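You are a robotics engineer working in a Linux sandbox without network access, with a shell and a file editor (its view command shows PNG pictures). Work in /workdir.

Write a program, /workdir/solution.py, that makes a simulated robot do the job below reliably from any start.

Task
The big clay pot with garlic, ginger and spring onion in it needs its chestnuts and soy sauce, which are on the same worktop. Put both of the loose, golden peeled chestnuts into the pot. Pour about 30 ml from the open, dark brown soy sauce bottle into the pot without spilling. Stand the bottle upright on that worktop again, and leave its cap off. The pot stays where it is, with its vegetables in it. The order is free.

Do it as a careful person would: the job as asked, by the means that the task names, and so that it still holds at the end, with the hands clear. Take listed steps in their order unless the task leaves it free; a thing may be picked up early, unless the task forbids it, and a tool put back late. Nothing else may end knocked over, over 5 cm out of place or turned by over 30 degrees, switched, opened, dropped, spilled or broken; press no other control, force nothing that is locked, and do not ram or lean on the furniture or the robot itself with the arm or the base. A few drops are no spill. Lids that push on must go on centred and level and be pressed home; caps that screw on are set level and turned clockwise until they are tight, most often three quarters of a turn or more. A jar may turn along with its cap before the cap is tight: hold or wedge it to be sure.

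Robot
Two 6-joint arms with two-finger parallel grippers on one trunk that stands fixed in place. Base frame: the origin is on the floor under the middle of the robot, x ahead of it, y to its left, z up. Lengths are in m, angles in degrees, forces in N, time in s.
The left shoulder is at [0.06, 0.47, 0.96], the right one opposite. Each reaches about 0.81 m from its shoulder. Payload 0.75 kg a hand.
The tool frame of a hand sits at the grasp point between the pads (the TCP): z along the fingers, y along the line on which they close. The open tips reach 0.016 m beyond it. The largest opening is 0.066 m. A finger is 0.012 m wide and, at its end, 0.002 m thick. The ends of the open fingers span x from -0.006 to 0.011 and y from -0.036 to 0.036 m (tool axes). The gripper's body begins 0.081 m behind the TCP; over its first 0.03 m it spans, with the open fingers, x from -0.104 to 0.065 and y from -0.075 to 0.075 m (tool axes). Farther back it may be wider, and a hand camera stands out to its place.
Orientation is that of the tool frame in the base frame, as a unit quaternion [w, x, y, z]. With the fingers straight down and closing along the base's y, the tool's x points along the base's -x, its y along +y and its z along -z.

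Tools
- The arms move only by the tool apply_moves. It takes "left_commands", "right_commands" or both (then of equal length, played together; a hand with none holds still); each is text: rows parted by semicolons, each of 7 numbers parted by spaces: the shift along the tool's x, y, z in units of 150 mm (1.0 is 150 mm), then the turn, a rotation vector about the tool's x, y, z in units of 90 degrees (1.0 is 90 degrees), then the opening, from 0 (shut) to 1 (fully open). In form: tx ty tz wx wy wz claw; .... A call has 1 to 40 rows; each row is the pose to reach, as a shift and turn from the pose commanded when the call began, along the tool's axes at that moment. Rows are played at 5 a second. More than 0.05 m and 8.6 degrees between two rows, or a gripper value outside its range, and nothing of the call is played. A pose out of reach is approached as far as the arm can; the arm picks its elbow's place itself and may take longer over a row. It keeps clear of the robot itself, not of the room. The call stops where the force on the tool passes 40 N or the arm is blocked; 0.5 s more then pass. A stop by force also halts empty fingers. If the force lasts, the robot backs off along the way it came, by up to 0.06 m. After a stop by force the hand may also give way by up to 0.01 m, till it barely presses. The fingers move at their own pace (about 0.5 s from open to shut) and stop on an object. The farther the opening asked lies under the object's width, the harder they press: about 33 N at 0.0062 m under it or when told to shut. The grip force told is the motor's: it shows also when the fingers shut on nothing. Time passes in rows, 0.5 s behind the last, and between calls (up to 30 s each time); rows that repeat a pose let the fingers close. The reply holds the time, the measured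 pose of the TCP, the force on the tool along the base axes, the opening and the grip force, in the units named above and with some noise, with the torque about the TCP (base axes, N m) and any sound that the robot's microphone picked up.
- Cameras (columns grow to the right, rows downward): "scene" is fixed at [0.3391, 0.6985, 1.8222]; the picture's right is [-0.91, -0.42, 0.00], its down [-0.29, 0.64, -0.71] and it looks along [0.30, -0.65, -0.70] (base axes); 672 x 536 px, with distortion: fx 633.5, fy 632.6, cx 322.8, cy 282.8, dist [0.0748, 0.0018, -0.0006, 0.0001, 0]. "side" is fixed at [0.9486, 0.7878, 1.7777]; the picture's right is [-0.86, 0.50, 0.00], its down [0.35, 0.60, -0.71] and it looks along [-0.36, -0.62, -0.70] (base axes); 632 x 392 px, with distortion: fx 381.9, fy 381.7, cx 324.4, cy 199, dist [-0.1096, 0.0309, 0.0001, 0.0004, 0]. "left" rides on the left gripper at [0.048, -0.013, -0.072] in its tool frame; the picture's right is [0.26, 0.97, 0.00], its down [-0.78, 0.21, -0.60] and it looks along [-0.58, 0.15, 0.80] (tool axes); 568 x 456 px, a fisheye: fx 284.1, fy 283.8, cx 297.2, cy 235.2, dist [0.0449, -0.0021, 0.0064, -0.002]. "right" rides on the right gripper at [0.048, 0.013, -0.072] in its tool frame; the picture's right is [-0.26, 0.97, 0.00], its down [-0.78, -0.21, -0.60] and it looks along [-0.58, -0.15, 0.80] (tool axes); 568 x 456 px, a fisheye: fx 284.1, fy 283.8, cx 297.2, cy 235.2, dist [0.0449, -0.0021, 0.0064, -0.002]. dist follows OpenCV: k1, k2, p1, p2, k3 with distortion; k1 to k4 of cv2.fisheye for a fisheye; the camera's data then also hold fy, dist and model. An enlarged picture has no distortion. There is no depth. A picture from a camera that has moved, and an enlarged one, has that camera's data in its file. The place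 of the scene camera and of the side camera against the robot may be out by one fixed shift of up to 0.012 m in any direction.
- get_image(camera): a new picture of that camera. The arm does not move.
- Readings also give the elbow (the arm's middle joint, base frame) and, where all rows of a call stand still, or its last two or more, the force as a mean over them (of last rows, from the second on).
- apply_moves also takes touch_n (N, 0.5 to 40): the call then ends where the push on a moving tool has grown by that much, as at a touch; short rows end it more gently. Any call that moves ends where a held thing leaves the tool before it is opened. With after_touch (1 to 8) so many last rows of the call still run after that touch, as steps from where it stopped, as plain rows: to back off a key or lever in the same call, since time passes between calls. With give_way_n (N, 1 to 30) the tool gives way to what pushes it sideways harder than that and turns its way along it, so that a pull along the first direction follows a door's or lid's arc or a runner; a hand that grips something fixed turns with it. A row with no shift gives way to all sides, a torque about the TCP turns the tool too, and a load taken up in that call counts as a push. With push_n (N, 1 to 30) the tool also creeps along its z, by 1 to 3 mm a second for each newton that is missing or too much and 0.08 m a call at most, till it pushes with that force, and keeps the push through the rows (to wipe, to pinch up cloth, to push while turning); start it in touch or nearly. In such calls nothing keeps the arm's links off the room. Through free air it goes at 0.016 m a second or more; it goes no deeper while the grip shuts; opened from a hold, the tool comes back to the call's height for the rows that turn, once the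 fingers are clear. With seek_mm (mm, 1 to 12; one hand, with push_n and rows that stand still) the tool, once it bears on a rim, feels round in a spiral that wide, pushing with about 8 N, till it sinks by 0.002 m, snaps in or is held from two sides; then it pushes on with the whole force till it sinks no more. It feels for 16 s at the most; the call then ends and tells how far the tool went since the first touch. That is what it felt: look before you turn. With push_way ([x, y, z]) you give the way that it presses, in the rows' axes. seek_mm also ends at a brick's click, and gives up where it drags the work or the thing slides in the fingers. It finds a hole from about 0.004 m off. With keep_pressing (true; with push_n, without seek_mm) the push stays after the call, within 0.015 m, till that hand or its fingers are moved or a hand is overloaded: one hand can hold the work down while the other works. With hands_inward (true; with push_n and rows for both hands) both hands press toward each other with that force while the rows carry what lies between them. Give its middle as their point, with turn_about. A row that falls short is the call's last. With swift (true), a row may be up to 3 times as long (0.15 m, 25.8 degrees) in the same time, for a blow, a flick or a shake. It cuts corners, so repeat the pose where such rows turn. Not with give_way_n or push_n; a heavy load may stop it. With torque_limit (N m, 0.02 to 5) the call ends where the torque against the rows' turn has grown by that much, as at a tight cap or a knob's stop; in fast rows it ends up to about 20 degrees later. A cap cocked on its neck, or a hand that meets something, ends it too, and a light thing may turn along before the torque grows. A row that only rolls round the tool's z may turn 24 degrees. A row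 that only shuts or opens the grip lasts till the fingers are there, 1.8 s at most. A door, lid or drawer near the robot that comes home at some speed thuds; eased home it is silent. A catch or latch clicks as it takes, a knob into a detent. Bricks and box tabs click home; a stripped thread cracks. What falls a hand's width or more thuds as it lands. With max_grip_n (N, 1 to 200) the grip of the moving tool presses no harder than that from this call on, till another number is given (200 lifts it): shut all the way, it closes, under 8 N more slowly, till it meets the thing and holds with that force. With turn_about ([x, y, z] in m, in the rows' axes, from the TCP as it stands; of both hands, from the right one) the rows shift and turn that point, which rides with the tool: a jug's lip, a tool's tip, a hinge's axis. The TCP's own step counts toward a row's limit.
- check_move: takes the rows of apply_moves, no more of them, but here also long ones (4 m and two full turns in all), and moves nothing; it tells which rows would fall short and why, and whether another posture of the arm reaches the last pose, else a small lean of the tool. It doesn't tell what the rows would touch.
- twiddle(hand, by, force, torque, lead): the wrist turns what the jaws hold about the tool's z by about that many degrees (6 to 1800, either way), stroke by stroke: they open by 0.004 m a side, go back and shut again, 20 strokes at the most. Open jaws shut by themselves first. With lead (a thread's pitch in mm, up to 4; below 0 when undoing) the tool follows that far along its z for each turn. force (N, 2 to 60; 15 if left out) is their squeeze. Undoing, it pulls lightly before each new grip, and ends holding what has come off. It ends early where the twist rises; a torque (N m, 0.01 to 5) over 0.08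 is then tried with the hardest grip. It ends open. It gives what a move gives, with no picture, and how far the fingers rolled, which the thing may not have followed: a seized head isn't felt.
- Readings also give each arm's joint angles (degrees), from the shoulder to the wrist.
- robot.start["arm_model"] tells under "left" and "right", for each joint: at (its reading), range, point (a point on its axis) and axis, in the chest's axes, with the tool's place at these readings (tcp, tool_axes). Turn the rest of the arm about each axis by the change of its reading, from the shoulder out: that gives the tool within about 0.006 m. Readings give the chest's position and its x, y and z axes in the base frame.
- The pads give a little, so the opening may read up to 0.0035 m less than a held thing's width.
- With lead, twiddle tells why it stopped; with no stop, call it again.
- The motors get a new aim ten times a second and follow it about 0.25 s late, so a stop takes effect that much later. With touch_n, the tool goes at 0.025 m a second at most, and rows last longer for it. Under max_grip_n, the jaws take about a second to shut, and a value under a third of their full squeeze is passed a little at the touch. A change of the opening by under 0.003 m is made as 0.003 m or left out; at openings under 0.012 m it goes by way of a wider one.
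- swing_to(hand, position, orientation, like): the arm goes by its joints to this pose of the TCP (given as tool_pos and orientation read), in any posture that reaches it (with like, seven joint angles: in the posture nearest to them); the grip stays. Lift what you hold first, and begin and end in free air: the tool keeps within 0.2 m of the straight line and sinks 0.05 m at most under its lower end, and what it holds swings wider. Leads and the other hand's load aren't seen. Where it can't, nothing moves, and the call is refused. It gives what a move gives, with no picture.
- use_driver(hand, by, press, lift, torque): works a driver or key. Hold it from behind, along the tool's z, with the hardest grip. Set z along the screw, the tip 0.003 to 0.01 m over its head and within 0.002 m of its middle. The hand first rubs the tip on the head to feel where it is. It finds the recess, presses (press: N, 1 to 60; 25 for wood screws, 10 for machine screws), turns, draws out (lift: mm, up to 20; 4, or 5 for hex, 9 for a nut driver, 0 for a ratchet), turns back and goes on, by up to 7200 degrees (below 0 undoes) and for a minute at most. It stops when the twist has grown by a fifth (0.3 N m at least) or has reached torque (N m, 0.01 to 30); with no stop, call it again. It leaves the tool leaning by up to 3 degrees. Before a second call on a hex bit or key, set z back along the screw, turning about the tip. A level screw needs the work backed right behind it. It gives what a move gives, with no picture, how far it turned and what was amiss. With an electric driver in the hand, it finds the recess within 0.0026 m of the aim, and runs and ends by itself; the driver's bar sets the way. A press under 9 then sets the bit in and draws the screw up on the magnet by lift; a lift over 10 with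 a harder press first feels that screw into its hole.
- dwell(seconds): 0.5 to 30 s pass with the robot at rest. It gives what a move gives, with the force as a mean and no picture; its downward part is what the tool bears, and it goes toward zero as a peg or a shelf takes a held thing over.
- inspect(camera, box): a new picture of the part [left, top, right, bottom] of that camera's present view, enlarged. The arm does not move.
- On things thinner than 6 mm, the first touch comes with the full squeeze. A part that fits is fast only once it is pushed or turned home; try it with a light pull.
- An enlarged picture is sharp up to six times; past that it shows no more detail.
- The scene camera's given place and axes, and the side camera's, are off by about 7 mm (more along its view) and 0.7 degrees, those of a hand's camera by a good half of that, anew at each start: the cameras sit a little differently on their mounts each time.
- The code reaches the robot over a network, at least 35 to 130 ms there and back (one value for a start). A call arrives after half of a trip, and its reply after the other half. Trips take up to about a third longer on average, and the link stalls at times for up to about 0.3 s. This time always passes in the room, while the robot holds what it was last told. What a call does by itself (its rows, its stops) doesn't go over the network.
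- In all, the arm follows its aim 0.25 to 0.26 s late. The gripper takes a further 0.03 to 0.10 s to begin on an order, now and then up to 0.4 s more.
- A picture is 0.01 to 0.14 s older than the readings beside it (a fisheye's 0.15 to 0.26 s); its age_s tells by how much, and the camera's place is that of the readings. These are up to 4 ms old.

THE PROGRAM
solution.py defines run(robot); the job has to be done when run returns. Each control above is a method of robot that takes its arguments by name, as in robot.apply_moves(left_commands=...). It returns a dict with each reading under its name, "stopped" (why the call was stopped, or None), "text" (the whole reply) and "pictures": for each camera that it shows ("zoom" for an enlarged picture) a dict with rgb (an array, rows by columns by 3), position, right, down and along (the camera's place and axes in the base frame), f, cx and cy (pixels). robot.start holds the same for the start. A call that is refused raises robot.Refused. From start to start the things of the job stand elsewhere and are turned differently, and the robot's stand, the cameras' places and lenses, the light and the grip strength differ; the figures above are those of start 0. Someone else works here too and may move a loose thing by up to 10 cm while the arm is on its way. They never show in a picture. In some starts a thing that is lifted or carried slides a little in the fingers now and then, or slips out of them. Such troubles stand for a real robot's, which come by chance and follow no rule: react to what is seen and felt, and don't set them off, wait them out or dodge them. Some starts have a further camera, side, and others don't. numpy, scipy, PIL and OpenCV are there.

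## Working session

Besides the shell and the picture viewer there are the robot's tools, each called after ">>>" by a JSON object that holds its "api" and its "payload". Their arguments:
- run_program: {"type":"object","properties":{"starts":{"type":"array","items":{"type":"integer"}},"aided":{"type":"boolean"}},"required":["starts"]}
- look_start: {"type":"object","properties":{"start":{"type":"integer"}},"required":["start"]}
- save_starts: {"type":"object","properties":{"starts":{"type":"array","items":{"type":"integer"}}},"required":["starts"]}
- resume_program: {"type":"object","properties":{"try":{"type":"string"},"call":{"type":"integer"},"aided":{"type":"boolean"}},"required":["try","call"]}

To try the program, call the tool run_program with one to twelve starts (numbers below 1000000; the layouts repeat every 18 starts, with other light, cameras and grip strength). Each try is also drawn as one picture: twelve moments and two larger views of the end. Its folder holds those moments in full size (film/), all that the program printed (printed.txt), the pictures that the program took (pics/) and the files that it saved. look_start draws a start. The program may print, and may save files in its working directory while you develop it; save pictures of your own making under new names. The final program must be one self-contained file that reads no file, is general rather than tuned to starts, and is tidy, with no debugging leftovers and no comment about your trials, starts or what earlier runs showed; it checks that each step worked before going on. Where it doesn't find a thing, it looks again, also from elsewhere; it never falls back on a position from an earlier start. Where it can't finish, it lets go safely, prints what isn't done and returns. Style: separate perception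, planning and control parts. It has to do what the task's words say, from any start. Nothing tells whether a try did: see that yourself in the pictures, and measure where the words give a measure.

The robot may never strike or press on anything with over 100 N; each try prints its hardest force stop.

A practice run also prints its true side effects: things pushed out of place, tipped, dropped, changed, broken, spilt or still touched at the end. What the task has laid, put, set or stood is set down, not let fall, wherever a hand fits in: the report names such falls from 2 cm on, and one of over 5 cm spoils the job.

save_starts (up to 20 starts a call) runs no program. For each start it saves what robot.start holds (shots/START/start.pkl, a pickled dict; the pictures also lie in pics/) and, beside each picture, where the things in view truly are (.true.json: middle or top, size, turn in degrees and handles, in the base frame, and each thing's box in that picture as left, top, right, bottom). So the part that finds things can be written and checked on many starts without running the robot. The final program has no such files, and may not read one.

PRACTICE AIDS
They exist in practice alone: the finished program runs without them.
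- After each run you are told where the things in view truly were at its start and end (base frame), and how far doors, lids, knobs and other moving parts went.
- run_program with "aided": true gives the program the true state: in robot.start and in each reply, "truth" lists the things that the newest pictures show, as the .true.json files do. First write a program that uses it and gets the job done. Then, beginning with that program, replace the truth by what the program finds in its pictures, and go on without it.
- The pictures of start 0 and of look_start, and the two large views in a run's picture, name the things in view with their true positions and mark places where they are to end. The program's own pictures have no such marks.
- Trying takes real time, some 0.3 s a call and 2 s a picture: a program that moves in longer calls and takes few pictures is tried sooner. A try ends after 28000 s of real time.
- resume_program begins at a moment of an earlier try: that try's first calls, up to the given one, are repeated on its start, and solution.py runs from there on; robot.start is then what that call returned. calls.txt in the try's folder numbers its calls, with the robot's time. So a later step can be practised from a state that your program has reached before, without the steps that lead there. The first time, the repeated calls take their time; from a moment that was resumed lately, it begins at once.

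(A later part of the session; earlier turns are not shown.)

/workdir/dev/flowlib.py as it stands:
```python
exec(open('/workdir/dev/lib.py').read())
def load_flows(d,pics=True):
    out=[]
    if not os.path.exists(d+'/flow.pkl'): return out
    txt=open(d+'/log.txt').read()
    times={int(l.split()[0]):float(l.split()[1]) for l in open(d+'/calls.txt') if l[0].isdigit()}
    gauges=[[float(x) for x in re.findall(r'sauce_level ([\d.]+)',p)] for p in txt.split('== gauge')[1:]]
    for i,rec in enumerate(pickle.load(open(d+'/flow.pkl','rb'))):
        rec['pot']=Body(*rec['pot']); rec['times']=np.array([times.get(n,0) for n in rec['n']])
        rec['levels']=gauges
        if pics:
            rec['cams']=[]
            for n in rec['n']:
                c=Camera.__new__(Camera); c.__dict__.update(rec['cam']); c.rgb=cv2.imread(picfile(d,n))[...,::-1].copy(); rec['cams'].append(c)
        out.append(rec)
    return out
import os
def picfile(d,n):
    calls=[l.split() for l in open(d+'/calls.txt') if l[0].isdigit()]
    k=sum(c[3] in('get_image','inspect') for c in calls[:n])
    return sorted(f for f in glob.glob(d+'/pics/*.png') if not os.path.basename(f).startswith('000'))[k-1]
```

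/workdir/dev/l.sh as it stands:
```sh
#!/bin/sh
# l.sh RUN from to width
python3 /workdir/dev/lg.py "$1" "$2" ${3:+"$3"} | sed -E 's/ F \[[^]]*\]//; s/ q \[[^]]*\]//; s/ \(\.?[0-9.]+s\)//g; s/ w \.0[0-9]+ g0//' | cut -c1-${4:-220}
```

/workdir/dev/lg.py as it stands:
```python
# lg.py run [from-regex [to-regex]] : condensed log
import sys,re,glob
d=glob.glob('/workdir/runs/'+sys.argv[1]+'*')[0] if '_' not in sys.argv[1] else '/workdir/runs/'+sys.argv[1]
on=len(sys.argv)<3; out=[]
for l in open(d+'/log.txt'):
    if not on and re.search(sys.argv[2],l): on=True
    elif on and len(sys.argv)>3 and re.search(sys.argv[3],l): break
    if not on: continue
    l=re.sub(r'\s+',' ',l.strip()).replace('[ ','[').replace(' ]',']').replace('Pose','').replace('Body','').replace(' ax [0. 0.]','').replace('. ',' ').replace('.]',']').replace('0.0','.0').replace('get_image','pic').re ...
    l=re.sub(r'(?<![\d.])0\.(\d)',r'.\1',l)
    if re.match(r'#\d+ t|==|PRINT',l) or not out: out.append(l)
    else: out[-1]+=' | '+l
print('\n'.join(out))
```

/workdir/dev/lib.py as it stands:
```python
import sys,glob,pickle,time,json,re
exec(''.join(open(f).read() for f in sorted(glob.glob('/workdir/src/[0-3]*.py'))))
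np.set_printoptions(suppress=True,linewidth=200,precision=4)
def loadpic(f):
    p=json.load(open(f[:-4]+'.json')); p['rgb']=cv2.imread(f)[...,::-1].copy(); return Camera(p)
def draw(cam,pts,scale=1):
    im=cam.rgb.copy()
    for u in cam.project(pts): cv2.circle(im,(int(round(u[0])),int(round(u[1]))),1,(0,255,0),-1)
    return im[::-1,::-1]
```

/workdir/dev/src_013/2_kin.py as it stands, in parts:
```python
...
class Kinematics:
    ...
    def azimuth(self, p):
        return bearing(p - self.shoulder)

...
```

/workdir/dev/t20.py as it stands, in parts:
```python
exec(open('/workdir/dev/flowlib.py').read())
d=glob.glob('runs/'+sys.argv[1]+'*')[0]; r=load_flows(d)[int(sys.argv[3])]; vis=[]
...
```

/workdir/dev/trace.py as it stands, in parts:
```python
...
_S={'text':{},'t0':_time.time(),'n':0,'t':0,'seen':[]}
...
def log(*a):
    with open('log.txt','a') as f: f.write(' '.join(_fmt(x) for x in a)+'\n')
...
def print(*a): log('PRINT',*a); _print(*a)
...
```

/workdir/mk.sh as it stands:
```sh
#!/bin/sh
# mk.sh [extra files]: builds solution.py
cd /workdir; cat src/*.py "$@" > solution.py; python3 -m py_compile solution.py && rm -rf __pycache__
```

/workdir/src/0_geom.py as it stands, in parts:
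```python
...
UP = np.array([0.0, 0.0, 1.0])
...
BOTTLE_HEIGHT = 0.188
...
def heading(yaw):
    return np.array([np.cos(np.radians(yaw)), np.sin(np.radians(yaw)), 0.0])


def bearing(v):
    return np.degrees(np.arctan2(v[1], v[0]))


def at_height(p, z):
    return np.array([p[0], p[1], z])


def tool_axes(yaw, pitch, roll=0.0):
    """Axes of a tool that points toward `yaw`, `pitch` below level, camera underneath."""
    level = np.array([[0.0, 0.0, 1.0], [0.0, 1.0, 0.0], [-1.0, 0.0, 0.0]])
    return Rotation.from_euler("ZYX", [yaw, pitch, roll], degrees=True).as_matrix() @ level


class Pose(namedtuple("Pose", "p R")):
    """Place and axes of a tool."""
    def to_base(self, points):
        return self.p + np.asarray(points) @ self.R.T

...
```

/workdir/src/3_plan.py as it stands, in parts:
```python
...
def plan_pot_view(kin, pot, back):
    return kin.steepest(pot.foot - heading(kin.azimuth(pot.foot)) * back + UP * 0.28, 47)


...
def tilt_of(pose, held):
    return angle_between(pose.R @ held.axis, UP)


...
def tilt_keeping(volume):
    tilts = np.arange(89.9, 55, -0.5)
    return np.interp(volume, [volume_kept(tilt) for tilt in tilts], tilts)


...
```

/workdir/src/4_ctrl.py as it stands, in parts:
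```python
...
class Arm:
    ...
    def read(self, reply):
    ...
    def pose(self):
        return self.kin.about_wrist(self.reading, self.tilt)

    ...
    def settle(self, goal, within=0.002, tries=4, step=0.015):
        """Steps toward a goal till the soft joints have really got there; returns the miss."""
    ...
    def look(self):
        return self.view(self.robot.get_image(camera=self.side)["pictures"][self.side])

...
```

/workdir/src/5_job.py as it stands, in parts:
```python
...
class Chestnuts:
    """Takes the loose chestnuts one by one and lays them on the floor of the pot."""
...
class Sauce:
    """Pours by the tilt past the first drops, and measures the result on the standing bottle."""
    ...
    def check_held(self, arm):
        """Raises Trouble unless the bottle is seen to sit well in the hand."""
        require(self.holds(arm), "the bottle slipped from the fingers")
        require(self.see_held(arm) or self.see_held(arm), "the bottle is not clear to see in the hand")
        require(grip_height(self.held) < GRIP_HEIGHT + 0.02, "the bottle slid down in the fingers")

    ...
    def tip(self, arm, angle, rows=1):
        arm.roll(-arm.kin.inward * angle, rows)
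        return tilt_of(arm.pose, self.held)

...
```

View /workdir/dev/v.png

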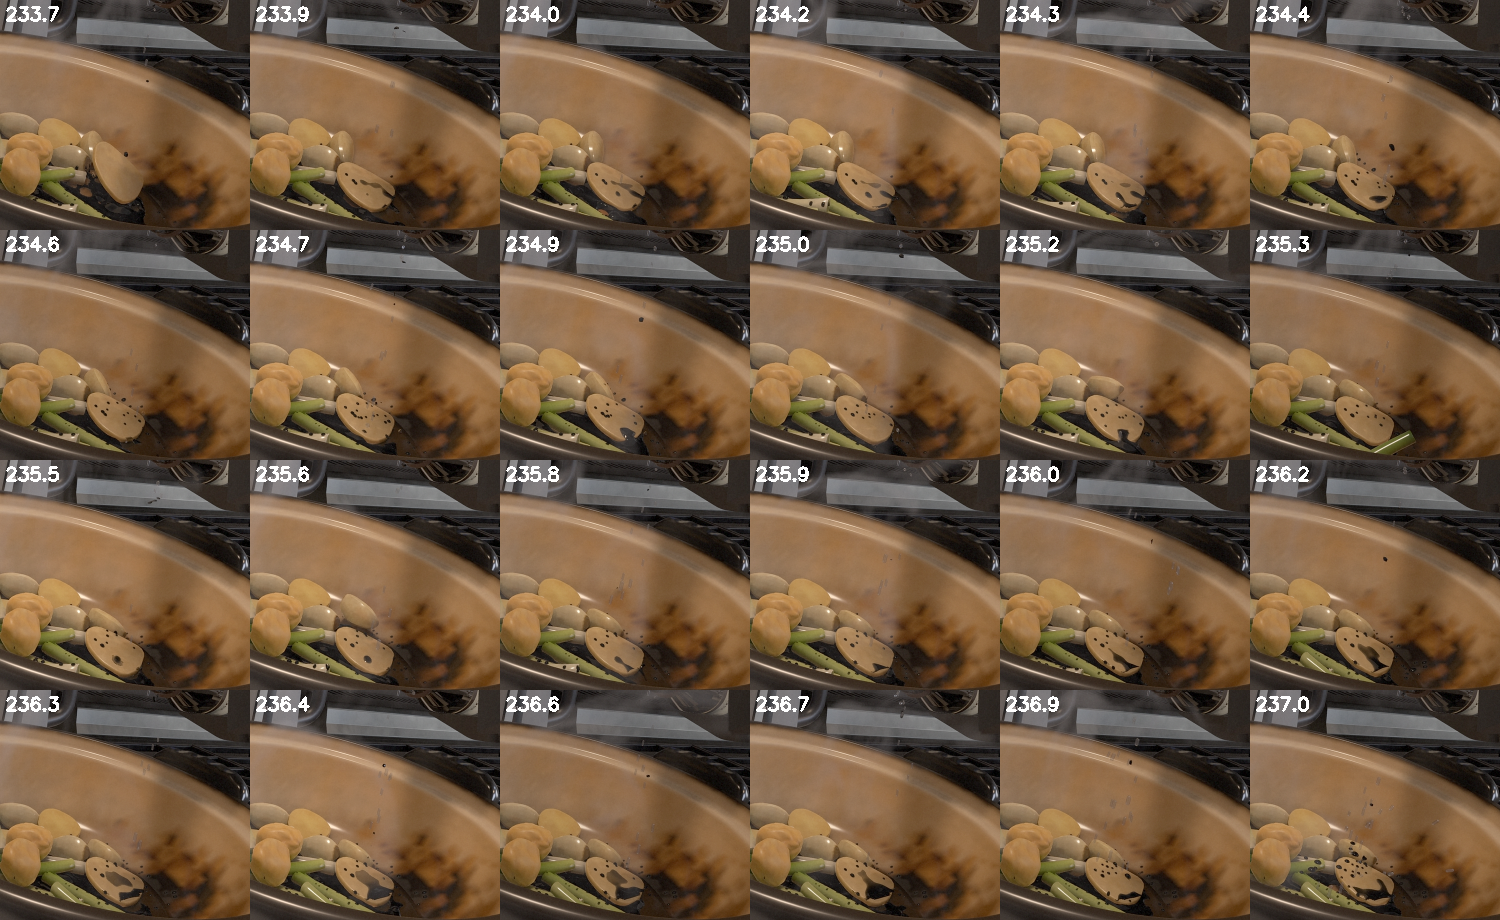

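```bash
cd /workdir && dev/l.sh 019_start133 '== stand' '== gauge' 200 | head -12; grep -n "veg z" runs/019_start133/log.txt | sed -n '14,24p' | cut -c1-80; python3 - <<'E'
exec(open('/workdir/dev/flowlib.py').read())
d='runs/019_start133'; F=load_flows(d); vis=[]
for r,idx in ((F[0],[-1]),(F[1],range(0,len(F[1]['cams'])))):
    for i in idx:
        v=r['cams'][i].rgb.copy(); v=(255*(v/255.)**.7).astype(np.uint8)
        v=cv2.resize(v[::-1,::-1][:460,:500],(250,230),interpolation=cv2.INTER_AREA); cv2.putText(v,'%.1f'%(r['times'][i]),(5,20),0,.6,(255,255,255),2); vis.append(v)
print(len(vis)); vis=vis[:1]+vis[1::max(1,len(vis)//17)][:17]
cv2.imwrite('dev/v.png',np.vstack([np.hstack(vis[i:i+6]) for i in range(0,len(vis)-5,6)])[...,::-1])
E
```

```text
== stand right (([.539 -.2066 .9105]), ([.5474 -.2012 .9952] y29 p14), ([.5459 -.2034 .9861] y29 p16), 0, 15) wall 1203
#356 t176.1 r n11 ([.6461 -.1114 1.1098] y11 p20) err [5 7 -44] [-2.6 2.5 -1.7] w .0484 g32 T50.32
#357 t179.7 r n15 ([.5503 -.2015 1.1773] y29 p29) err [8 6 -24] [-0 2.7 -.3] w .0484 g33 T11.42
#358 t181.1 r n4 ([.5473 -.2035 1.1584] y29 p30) err [8 3 -21] [-0 2.6 -.2] w .0484 g33 T12.51 | #359 pic right [(N, [.616, -.002, .932], 10), (N, [.655, .048, .938], 18), (B, [.533, -.218, 1.167], 8)
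#360 t186.2 r n10 ([.5412 -.2047 1.0735] y29 p18) err [-1 -0 -1] [-0 .8 -.3] w .0484 g33 T1.86 | #361 pic right [(N, [.614, .0, .932], 10), (N, [.652, .054, .933], 20), (B, [.528, -.223, 1.08], 4)] | 
#362 t190.4 r n9 ([.5504 -.2 1.0178] y29 p23) err [-1 -2 -5] [.1 .9 -0] w .0484 g33 T.18
#363 t191.2 r n1 ([.5512 -.1987 1.0142] y30 p23) err [0 -1 -1] [-0 .7 -.2] w .0484 g33 T.23
#364 t191.9 r n1 ([.5515 -.1982 1.0069] y30 p23) err [1 0 -2] [-.1 .6 -.4] w .0484 g33 T.28
#365 t192.7 r n1 ([.5507 -.1983 1.0004] y30 p23) err [0 0 -1] [-.2 .5 -.4] w .0484 g33 T.30
#366 t193.6 r n1 ([.5513 -.1983 .9971] y30 p22) err [1 0 2] [-.1 0 -.5] w .0484 g32 T.80
#367 t194.4 r n1 ([.5516 -.1982 .9971] y30 p21) err [1 0 9] [-.1 -.9 -.4] w .0484 g33 T1.64
#368 t195.3 r n1 ([.5514 -.198 .9912] y30 p22) err [1 1 4] [.1 -.2 -.4]
223:    burst 7.6 max 3.01 n55 poured 13.6 veg z 0.936
225:    burst 1.2 max 1.02 n13 poured 19.7 veg z 0.936
227:    burst 6.0 max 3.64 n17 poured 24.2 veg z 0.936
309:    burst 0.0 max 0.00 n8 poured 24.4 veg z 1.103
311:    burst 0.0 max 0.00 n10 poured 24.4 veg z 0.938
313:    burst 0.0 max 0.00 n10 poured 24.4 veg z 0.938
315:    burst 0.0 max 0.00 n10 poured 24.4 veg z 0.938
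317:    burst 0.0 max 0.00 n10 poured 24.4 veg z 0.938
319:    burst 0.3 max 0.14 n10 poured 24.4 veg z 0.938
321:    burst 0.0 max 0.00 n10 poured 24.7 veg z 0.937
401:    burst 0.0 max 0.00 n8 poured 24.4 veg z 0.937
70
```

View /workdir/dev/v.png

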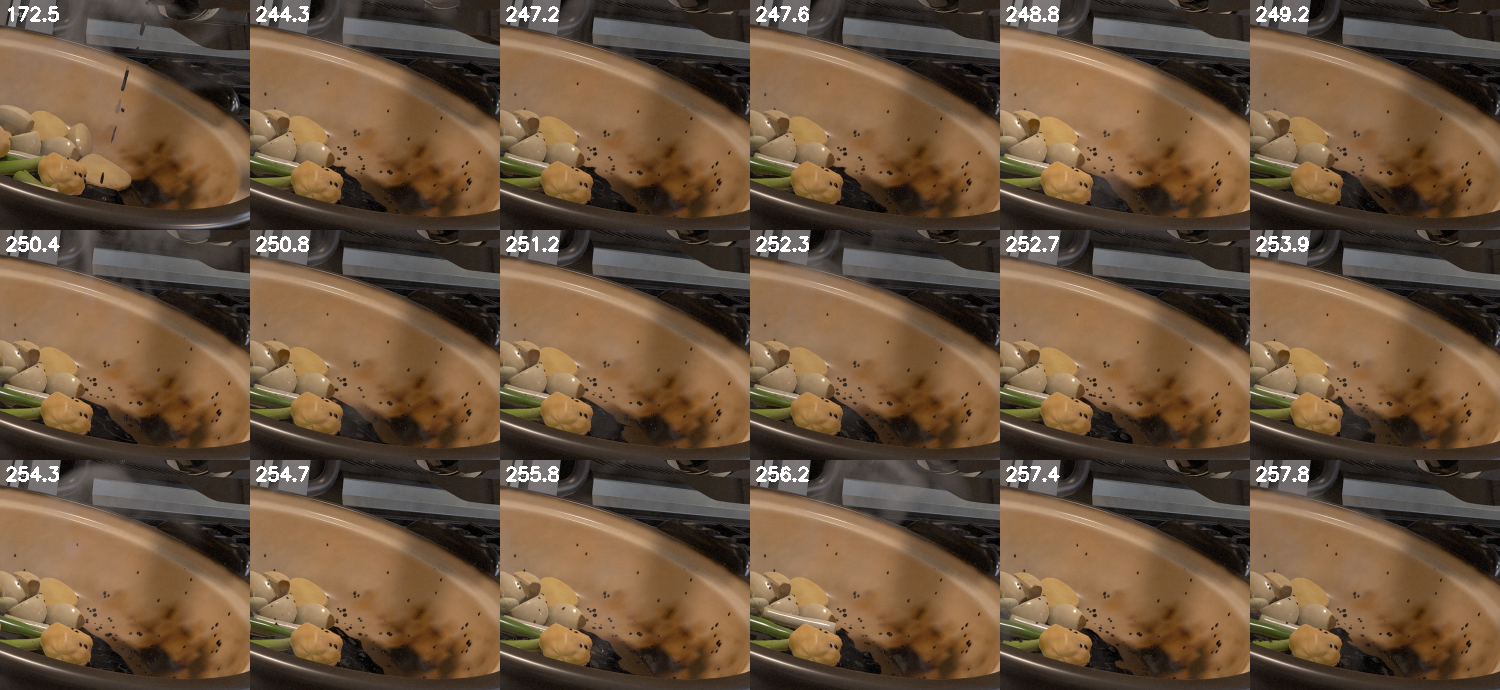

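```bash
cd /workdir && cat > dev/hop.py <<'E'

import pickle
SPOTS={0:(0.035,-0.02),1:(0.08,0.0),2:(0.04,0.045)}
def _plan(kin, held, pot, tilt, height):
    ahead = heading(kin.azimuth(pot.foot))
    rolled = [Pose(None, tool_axes(bearing(ahead) - kin.inward * 30, 18, -kin.inward * roll)) for roll in np.arange(0, 125, 0.5)]
    level, wanted = (min(rolled, key=lambda pose: abs(tilt_of(pose, held) - angle)) for angle in (85, tilt))
    mouth = level.R @ (held.foot + held.axis * BOTTLE_HEIGHT)
    short,side=SPOTS[_S['v']]
    spot=pot.foot-ahead*short+np.cross(UP,ahead)*side
    return Pose(at_height(spot - mouth, pot.foot[2] + height), wanted.R)
plan_pour=_plan
plan_stream_view=lambda kin,pot: plan_pot_view(kin,pot,.2)
def _pour(self, arm, watcher):
    R=arm.robot._r; _S['v']=VARIANT(R); log('VARIANT',_S['v']); rec=dict(v=_S['v'],rows=[])
    brim = tilt_keeping(self.filled)
    arm.settle(plan_pour(arm.kin, self.held, arm.pot, 55, 0.22), 0.02, 1)
    goal = plan_pour(arm.kin, self.held, arm.pot, brim - 10, 0.18)
    arm.settle(goal, 0.006, 3, step=0.01); self.check_held(arm); watcher.look()
    log('mouth',arm.pose.to_base(self.held.foot+self.held.axis*BOTTLE_HEIGHT)-arm.pot.foot)
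    r=R.check_move(right_commands='0 0 0 0 0 0 0'); log('check_move keys',list(r))
    def note(r,what): rec['rows'].append((r.get('t'),what,[(t['name'],t['centre'],t.get('tilt')) for t in r.get('truth',[]) if t['name'][:3] in('gar','gin','spr','cla','soy')]))
    def wait(n):
        for _ in range(n): note(R.dwell(seconds=.5),'w')
    tilt=self.tip(arm,brim-tilt_of(arm.pose,self.held),rows=8); note(arm.reply,'tip')
    while tilt<brim+3.4:
        tilt=self.tip(arm,.5); note(arm.reply,'tip %.1f'%(tilt-brim)); wait(3)
    wait(3); self.tip(arm,-8); note(arm.reply,'back'); wait(40); watcher.look()
    pickle.dump(rec,open('hop.pkl','wb'))
    raise KeyboardInterrupt
Sauce.pour=_pour
Sauce.stand=lambda *a:None
Chestnuts.do=lambda s:[]
_run2=run
def run(robot):
    try: _run2(robot)
    except KeyboardInterrupt: pass
VARIANT=lambda R:int(R.start['pictures']['right']['cx']*10)%3
E
./mk.sh dev/trace.py dev/hop.py
```

```text
(no output)
```

>>> {"api": "run_program", "payload": {"starts": [133,151,169,187], "aided": true}}

```text
start 133: the program ran to its end; ended at 135 s after 119 calls; force stops 0; side effects: soy sauce tipped; soy sauce is still touched; picture: runs/020_start133/film.png
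truly, at the start (base frame, m): peeled chestnut middle [0.6, 0.302, 0.921], turned 155.0 degrees; clay pot middle [0.62, 0.02, 0.965], turned 180.0 degrees; peeled chestnut middle [0.52, 0.289, 0.921], turned 154.0 degrees; soy sauce bottle middle [0.537, -0.219, 1.004], turned -74.0 degrees; sink unit worktop top [0.808, 0.033, 0.91], turned -90.0 degrees; rear left burner knob middle [0.413, -0.521, 0.866], turned to 0.0 degrees (shut 0.0, open 270.0); front left burner knob middle [0.413, -0.404, 0.866], turned to 0.0 degrees (shut 0.0, open 270.0); oven dial middle [0.413, -0.658, 0.866], turned to 0.0 degrees (shut 0.0, open 270.0); medium burner cap middle [0.598, -0.428, 0.918], turned -180.0 degrees; spring onion piece middle [0.557, 0.017, 0.926], turned -113.0 degrees; ginger slice middle [0.57, 0.051, 0.924], turned 180.0 degrees; garlic clove middle [0.576, 0.076, 0.926], turned 111.0 degrees; spring onion piece middle [0.568, 0.028, 0.927], turned -107.0 degrees
truly, at the end (base frame, m): peeled chestnut middle [0.6, 0.302, 0.921], turned 155.0 degrees; clay pot middle [0.62, 0.02, 0.965], turned 180.0 degrees; peeled chestnut middle [0.52, 0.289, 0.921], turned 154.0 degrees; soy sauce bottle middle [0.601, -0.06, 1.078], turned -26.0 degrees; sink unit worktop top [0.808, 0.033, 0.91], turned -90.0 degrees; ginger slice middle [0.626, -0.035, 0.931], turned -77.0 degrees; garlic clove middle [0.661, -0.053, 0.932], turned 156.0 degrees; garlic clove middle [0.659, -0.027, 0.93], turned 24.0 degrees; spring onion piece middle [0.667, -0.016, 0.935], turned -20.0 degrees; spring onion piece middle [0.608, -0.002, 0.925], turned 18.0 degrees; ginger slice middle [0.69, -0.033, 0.932], turned 163.0 degrees; ginger slice middle [0.687, -0.037, 0.929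], turned 177.0 degrees; spring onion piece middle [0.65, 0.0, 0.925], turned 59.0 degrees; garlic clove middle [0.669, -0.001, 0.93], turned 109.0 degrees; spring onion piece middle [0.575, 0.013, 0.924], turned -116.0 degrees; spring onion piece middle [0.642, 0.028, 0.931], turned 71.0 degrees
truly, parts that move: rear left burner knob turns from 0 (shut) to 270 (open) degrees: 0 at the start, 0 to 0 on the way, 0 at the end; front left burner knob turns from 0 (shut) to 270 (open) degrees: 0 at the start, 0 to 0 on the way, 0 at the end; oven dial turns from 0 (shut) to 270 (open) degrees: 0 at the start, 0 to 0 on the way, 0 at the end

start 151: the program ran to its end; ended at 139 s after 123 calls; force stops 0; side effects: soy sauce tipped; soy sauce is still touched; picture: runs/020_start151/film.png
truly, at the start (base frame, m): peeled chestnut middle [0.6, 0.302, 0.921], turned 155.0 degrees; clay pot middle [0.62, 0.02, 0.965], turned 180.0 degrees; peeled chestnut middle [0.52, 0.289, 0.921], turned 154.0 degrees; soy sauce bottle middle [0.537, -0.219, 1.004], turned -74.0 degrees; sink unit worktop top [0.808, 0.033, 0.91], turned -90.0 degrees; rear left burner knob middle [0.413, -0.521, 0.866], turned to 0.0 degrees (shut 0.0, open 270.0); front left burner knob middle [0.413, -0.404, 0.866], turned to 0.0 degrees (shut 0.0, open 270.0); oven dial middle [0.413, -0.658, 0.866], turned to 0.0 degrees (shut 0.0, open 270.0); medium burner cap middle [0.598, -0.428, 0.918], turned -180.0 degrees; garlic clove middle [0.576, 0.076, 0.926], turned 111.0 degrees; ginger slice middle [0.57, 0.051, 0.924], turned 180.0 degrees; ginger slice middle [0.607, 0.109, 0.935], turned 169.0 degrees; spring onion piece middle [0.557, 0.017, 0.926],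 turned -113.0 degrees; spring onion piece middle [0.568, 0.028, 0.927], turned -107.0 degrees; spring onion piece middle [0.607, 0.09, 0.931], turned 5.0 degrees; spring onion piece middle [0.585, 0.037, 0.928], turned 61.0 degrees
truly, at the end (base frame, m): peeled chestnut middle [0.6, 0.302, 0.921], turned 155.0 degrees; clay pot middle [0.62, 0.02, 0.965], turned 180.0 degrees; peeled chestnut middle [0.52, 0.289, 0.921], turned 154.0 degrees; soy sauce bottle middle [0.601, -0.052, 1.071], turned -25.0 degrees; sink unit worktop top [0.808, 0.033, 0.91], turned -90.0 degrees; garlic clove middle [0.633, -0.053, 0.929], turned -168.0 degrees; spring onion piece middle [0.649, -0.012, 0.934], turned 168.0 degrees; garlic clove middle [0.659, -0.027, 0.93], turned 26.0 degrees; ginger slice middle [0.575, -0.017, 0.929], turned -58.0 degrees; spring onion piece middle [0.686, -0.034, 0.937], turned -143.0 degrees; spring onion piece middle [0.606, 0.001, 0.925], turned 15.0 degrees; spring onion piece middle [0.644, 0.013, 0.934], turned 31.0 degrees; spring onion piece middle [0.577, 0.011, 0.929], turned 163.0 degrees; spring onion piece middle [0.649, 0.001, 0.925], turned 62.0 degrees; ginger slice middle [0.69, -0.032, 0.932], turned 162.0 degrees; ginger slice middle [0.686, -0.037, 0.929], turned 175.0 degrees
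truly, parts that move: rear left burner knob turns from 0 (shut) to 270 (open) degrees: 0 at the start, 0 to 0 on the way, 0 at the end; front left burner knob turns from 0 (shut) to 270 (open) degrees: 0 at the start, 0 to 0 on the way, 0 at the end; oven dial turns from 0 (shut) to 270 (open) degrees: 0 at the start, 0 to 0 on the way, 0 at the end

start 169: the program ran to its end; ended at 138 s after 115 calls; force stops 0; side effects: soy sauce tipped; soy sauce is still touched; picture: runs/020_start169/film.png
truly, at the start (base frame, m): peeled chestnut middle [0.6, 0.302, 0.921], turned 155.0 degrees; clay pot middle [0.62, 0.02, 0.965], turned 180.0 degrees; peeled chestnut middle [0.52, 0.289, 0.921], turned 154.0 degrees; soy sauce bottle middle [0.537, -0.219, 1.004], turned -74.0 degrees; sink unit worktop top [0.808, 0.033, 0.91], turned -90.0 degrees; rear left burner knob middle [0.413, -0.521, 0.866], turned to 0.0 degrees (shut 0.0, open 270.0); front left burner knob middle [0.413, -0.404, 0.866], turned to 0.0 degrees (shut 0.0, open 270.0); oven dial middle [0.413, -0.658, 0.866], turned to 0.0 degrees (shut 0.0, open 270.0); medium burner cap middle [0.598, -0.428, 0.918], turned -180.0 degrees
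truly, at the end (base frame, m): peeled chestnut middle [0.6, 0.302, 0.921], turned 155.0 degrees; clay pot middle [0.62, 0.02, 0.965], turned 180.0 degrees; peeled chestnut middle [0.52, 0.289, 0.921], turned 154.0 degrees; soy sauce bottle middle [0.6, -0.053, 1.072], turned -32.0 degrees; sink unit worktop top [0.808, 0.033, 0.91], turned -90.0 degrees; ginger slice middle [0.628, -0.05, 0.925], turned 178.0 degrees; garlic clove middle [0.666, -0.054, 0.932], turned 146.0 degrees; spring onion piece middle [0.622, 0.007, 0.933], turned 114.0 degrees; garlic clove middle [0.66, -0.029, 0.93], turned 26.0 degrees; spring onion piece middle [0.606, 0.002, 0.925], turned 17.0 degrees; spring onion piece middle [0.651, -0.002, 0.925], turned 58.0 degrees; ginger slice middle [0.691, -0.033, 0.933], turned 164.0 degrees; ginger slice middle [0.687, -0.037, 0.929], turned 177.0 degrees; spring onion piece middle [0.658, 0.014, 0.933], turned 24.0 degrees; garlic clove middle [0.671, -0.002, 0.93], turned 107.0 degrees; spring onion piece middle [0.558, 0.009, 0.928], turned 72.0 degrees
truly, parts that move: rear left burner knob turns from 0 (shut) to 270 (open) degrees: 0 at the start, 0 to 0 on the way, 0 at the end; front left burner knob turns from 0 (shut) to 270 (open) degrees: 0 at the start, 0 to 0 on the way, 0 at the end; oven dial turns from 0 (shut) to 270 (open) degrees: 0 at the start, 0 to 0 on the way, 0 at the end

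start 187: the program ran to its end; ended at 137 s after 119 calls; force stops 0; side effects: soy sauce tipped; soy sauce is still touched; picture: runs/020_start187/film.png
truly, at the start (base frame, m): peeled chestnut middle [0.6, 0.302, 0.921], turned 155.0 degrees; clay pot middle [0.62, 0.02, 0.965], turned 180.0 degrees; peeled chestnut middle [0.52, 0.289, 0.921], turned 154.0 degrees; soy sauce bottle middle [0.537, -0.219, 1.004], turned -74.0 degrees; sink unit worktop top [0.808, 0.033, 0.91], turned -90.0 degrees; rear left burner knob middle [0.413, -0.521, 0.866], turned to 0.0 degrees (shut 0.0, open 270.0); front left burner knob middle [0.413, -0.404, 0.866], turned to 0.0 degrees (shut 0.0, open 270.0); oven dial middle [0.413, -0.658, 0.866], turned to 0.0 degrees (shut 0.0, open 270.0); medium burner cap middle [0.598, -0.428, 0.918], turned -180.0 degrees
truly, at the end (base frame, m): peeled chestnut middle [0.6, 0.302, 0.921], turned 155.0 degrees; clay pot middle [0.62, 0.02, 0.965], turned 180.0 degrees; peeled chestnut middle [0.52, 0.289, 0.921], turned 154.0 degrees; soy sauce bottle middle [0.601, -0.055, 1.075], turned -26.0 degrees; sink unit worktop top [0.808, 0.033, 0.91], turned -90.0 degrees; garlic clove middle [0.642, -0.05, 0.929], turned 175.0 degrees; ginger slice middle [0.586, -0.028, 0.928], turned -166.0 degrees; garlic clove middle [0.659, -0.027, 0.93], turned 23.0 degrees; spring onion piece middle [0.605, -0.003, 0.925], turned 23.0 degrees; spring onion piece middle [0.615, 0.021, 0.934], turned 179.0 degrees; ginger slice middle [0.69, -0.033, 0.932], turned 163.0 degrees; ginger slice middle [0.685, -0.037, 0.929], turned 175.0 degrees; spring onion piece middle [0.65, 0.001, 0.925], turned 59.0 degrees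; garlic clove middle [0.669, -0.002, 0.93], turned 110.0 degrees; spring onion piece middle [0.576, 0.012, 0.928], turned -112.0 degrees; spring onion piece middle [0.638, 0.029, 0.932], turned 54.0 degrees
truly, parts that move: rear left burner knob turns from 0 (shut) to 270 (open) degrees: 0 at the start, 0 to 0 on the way, 0 at the end; front left burner knob turns from 0 (shut) to 270 (open) degrees: 0 at the start, 0 to 0 on the way, 0 at the end; oven dial turns from 0 (shut) to 270 (open) degrees: 0 at the start, 0 to 0 on the way, 0 at the end
```

```bash
cd /workdir && ls && ls src dev runs | head -150 && wc -l src/*.py && cat mk.sh
```

```text
dev
mk.sh
pics
runs
shots
solution.py
src
start0
dev:
base.py
bfit.py
cat.py
dbg.py
fits.pkl
flow.py
flowlib.py
hop.py
l.sh
lg.py
lib.py
m0.png
m1.png
m2.png
mont.py
nut.py
ov.py
potcal.py
pours.py
prof.pkl
prof.py
s.py
seqs.py
src_013
t.py
t10.py
t11.py
t12.py
t13.py
t14.py
t15.py
t16.py
t17.py
t18.py
t19.py
t2.py
t20.py
t21.py
t3.py
t4.py
t5.py
t6.py
t7.py
t8.py
t9.py
tr.py
trace.py
v.png
v2.png
x1.py
x2.py
x3.py

runs:
002_start0
003_start0
003_start4
004_start0
005_start0
006_start0
007_start0
008_start0
008_start4
009_start0
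009_start1
009_start2
009_start3
009_start5
009_start8
010_start1
011_start20
011_start21
011_start23
011_start26
011_start29
011_start32
011_start34
011_start35
011_start36
012_start4
013_start0
014_start110
014_start111
014_start122
014_start124
015_start109
015_start111
015_start114
015_start115
015_start117
015_start118
015_start120
015_start123
016_start109
016_start111
017_start114
017_start117
017_start120
017_start123
018_start111
018_start114
018_start117
018_start123
019_start126
019_start127
019_start128
019_start133
020_start133
020_start151
020_start169
020_start187

src:
0_geom.py
1a_cam.py
1b_fit.py
1c_find.py
2_kin.py
3_plan.py
4_ctrl.py
5_job.py
  107 src/0_geom.py
   63 src/1a_cam.py
  148 src/1b_fit.py
  233 src/1c_find.py
   85 src/2_kin.py
  212 src/3_plan.py
  190 src/4_ctrl.py
  429 src/5_job.py
 1467 total
#!/bin/sh
# mk.sh [extra files]: builds solution.py
cd /workdir; cat src/*.py "$@" > solution.py; python3 -m py_compile solution.py && rm -rf __pycache__
```

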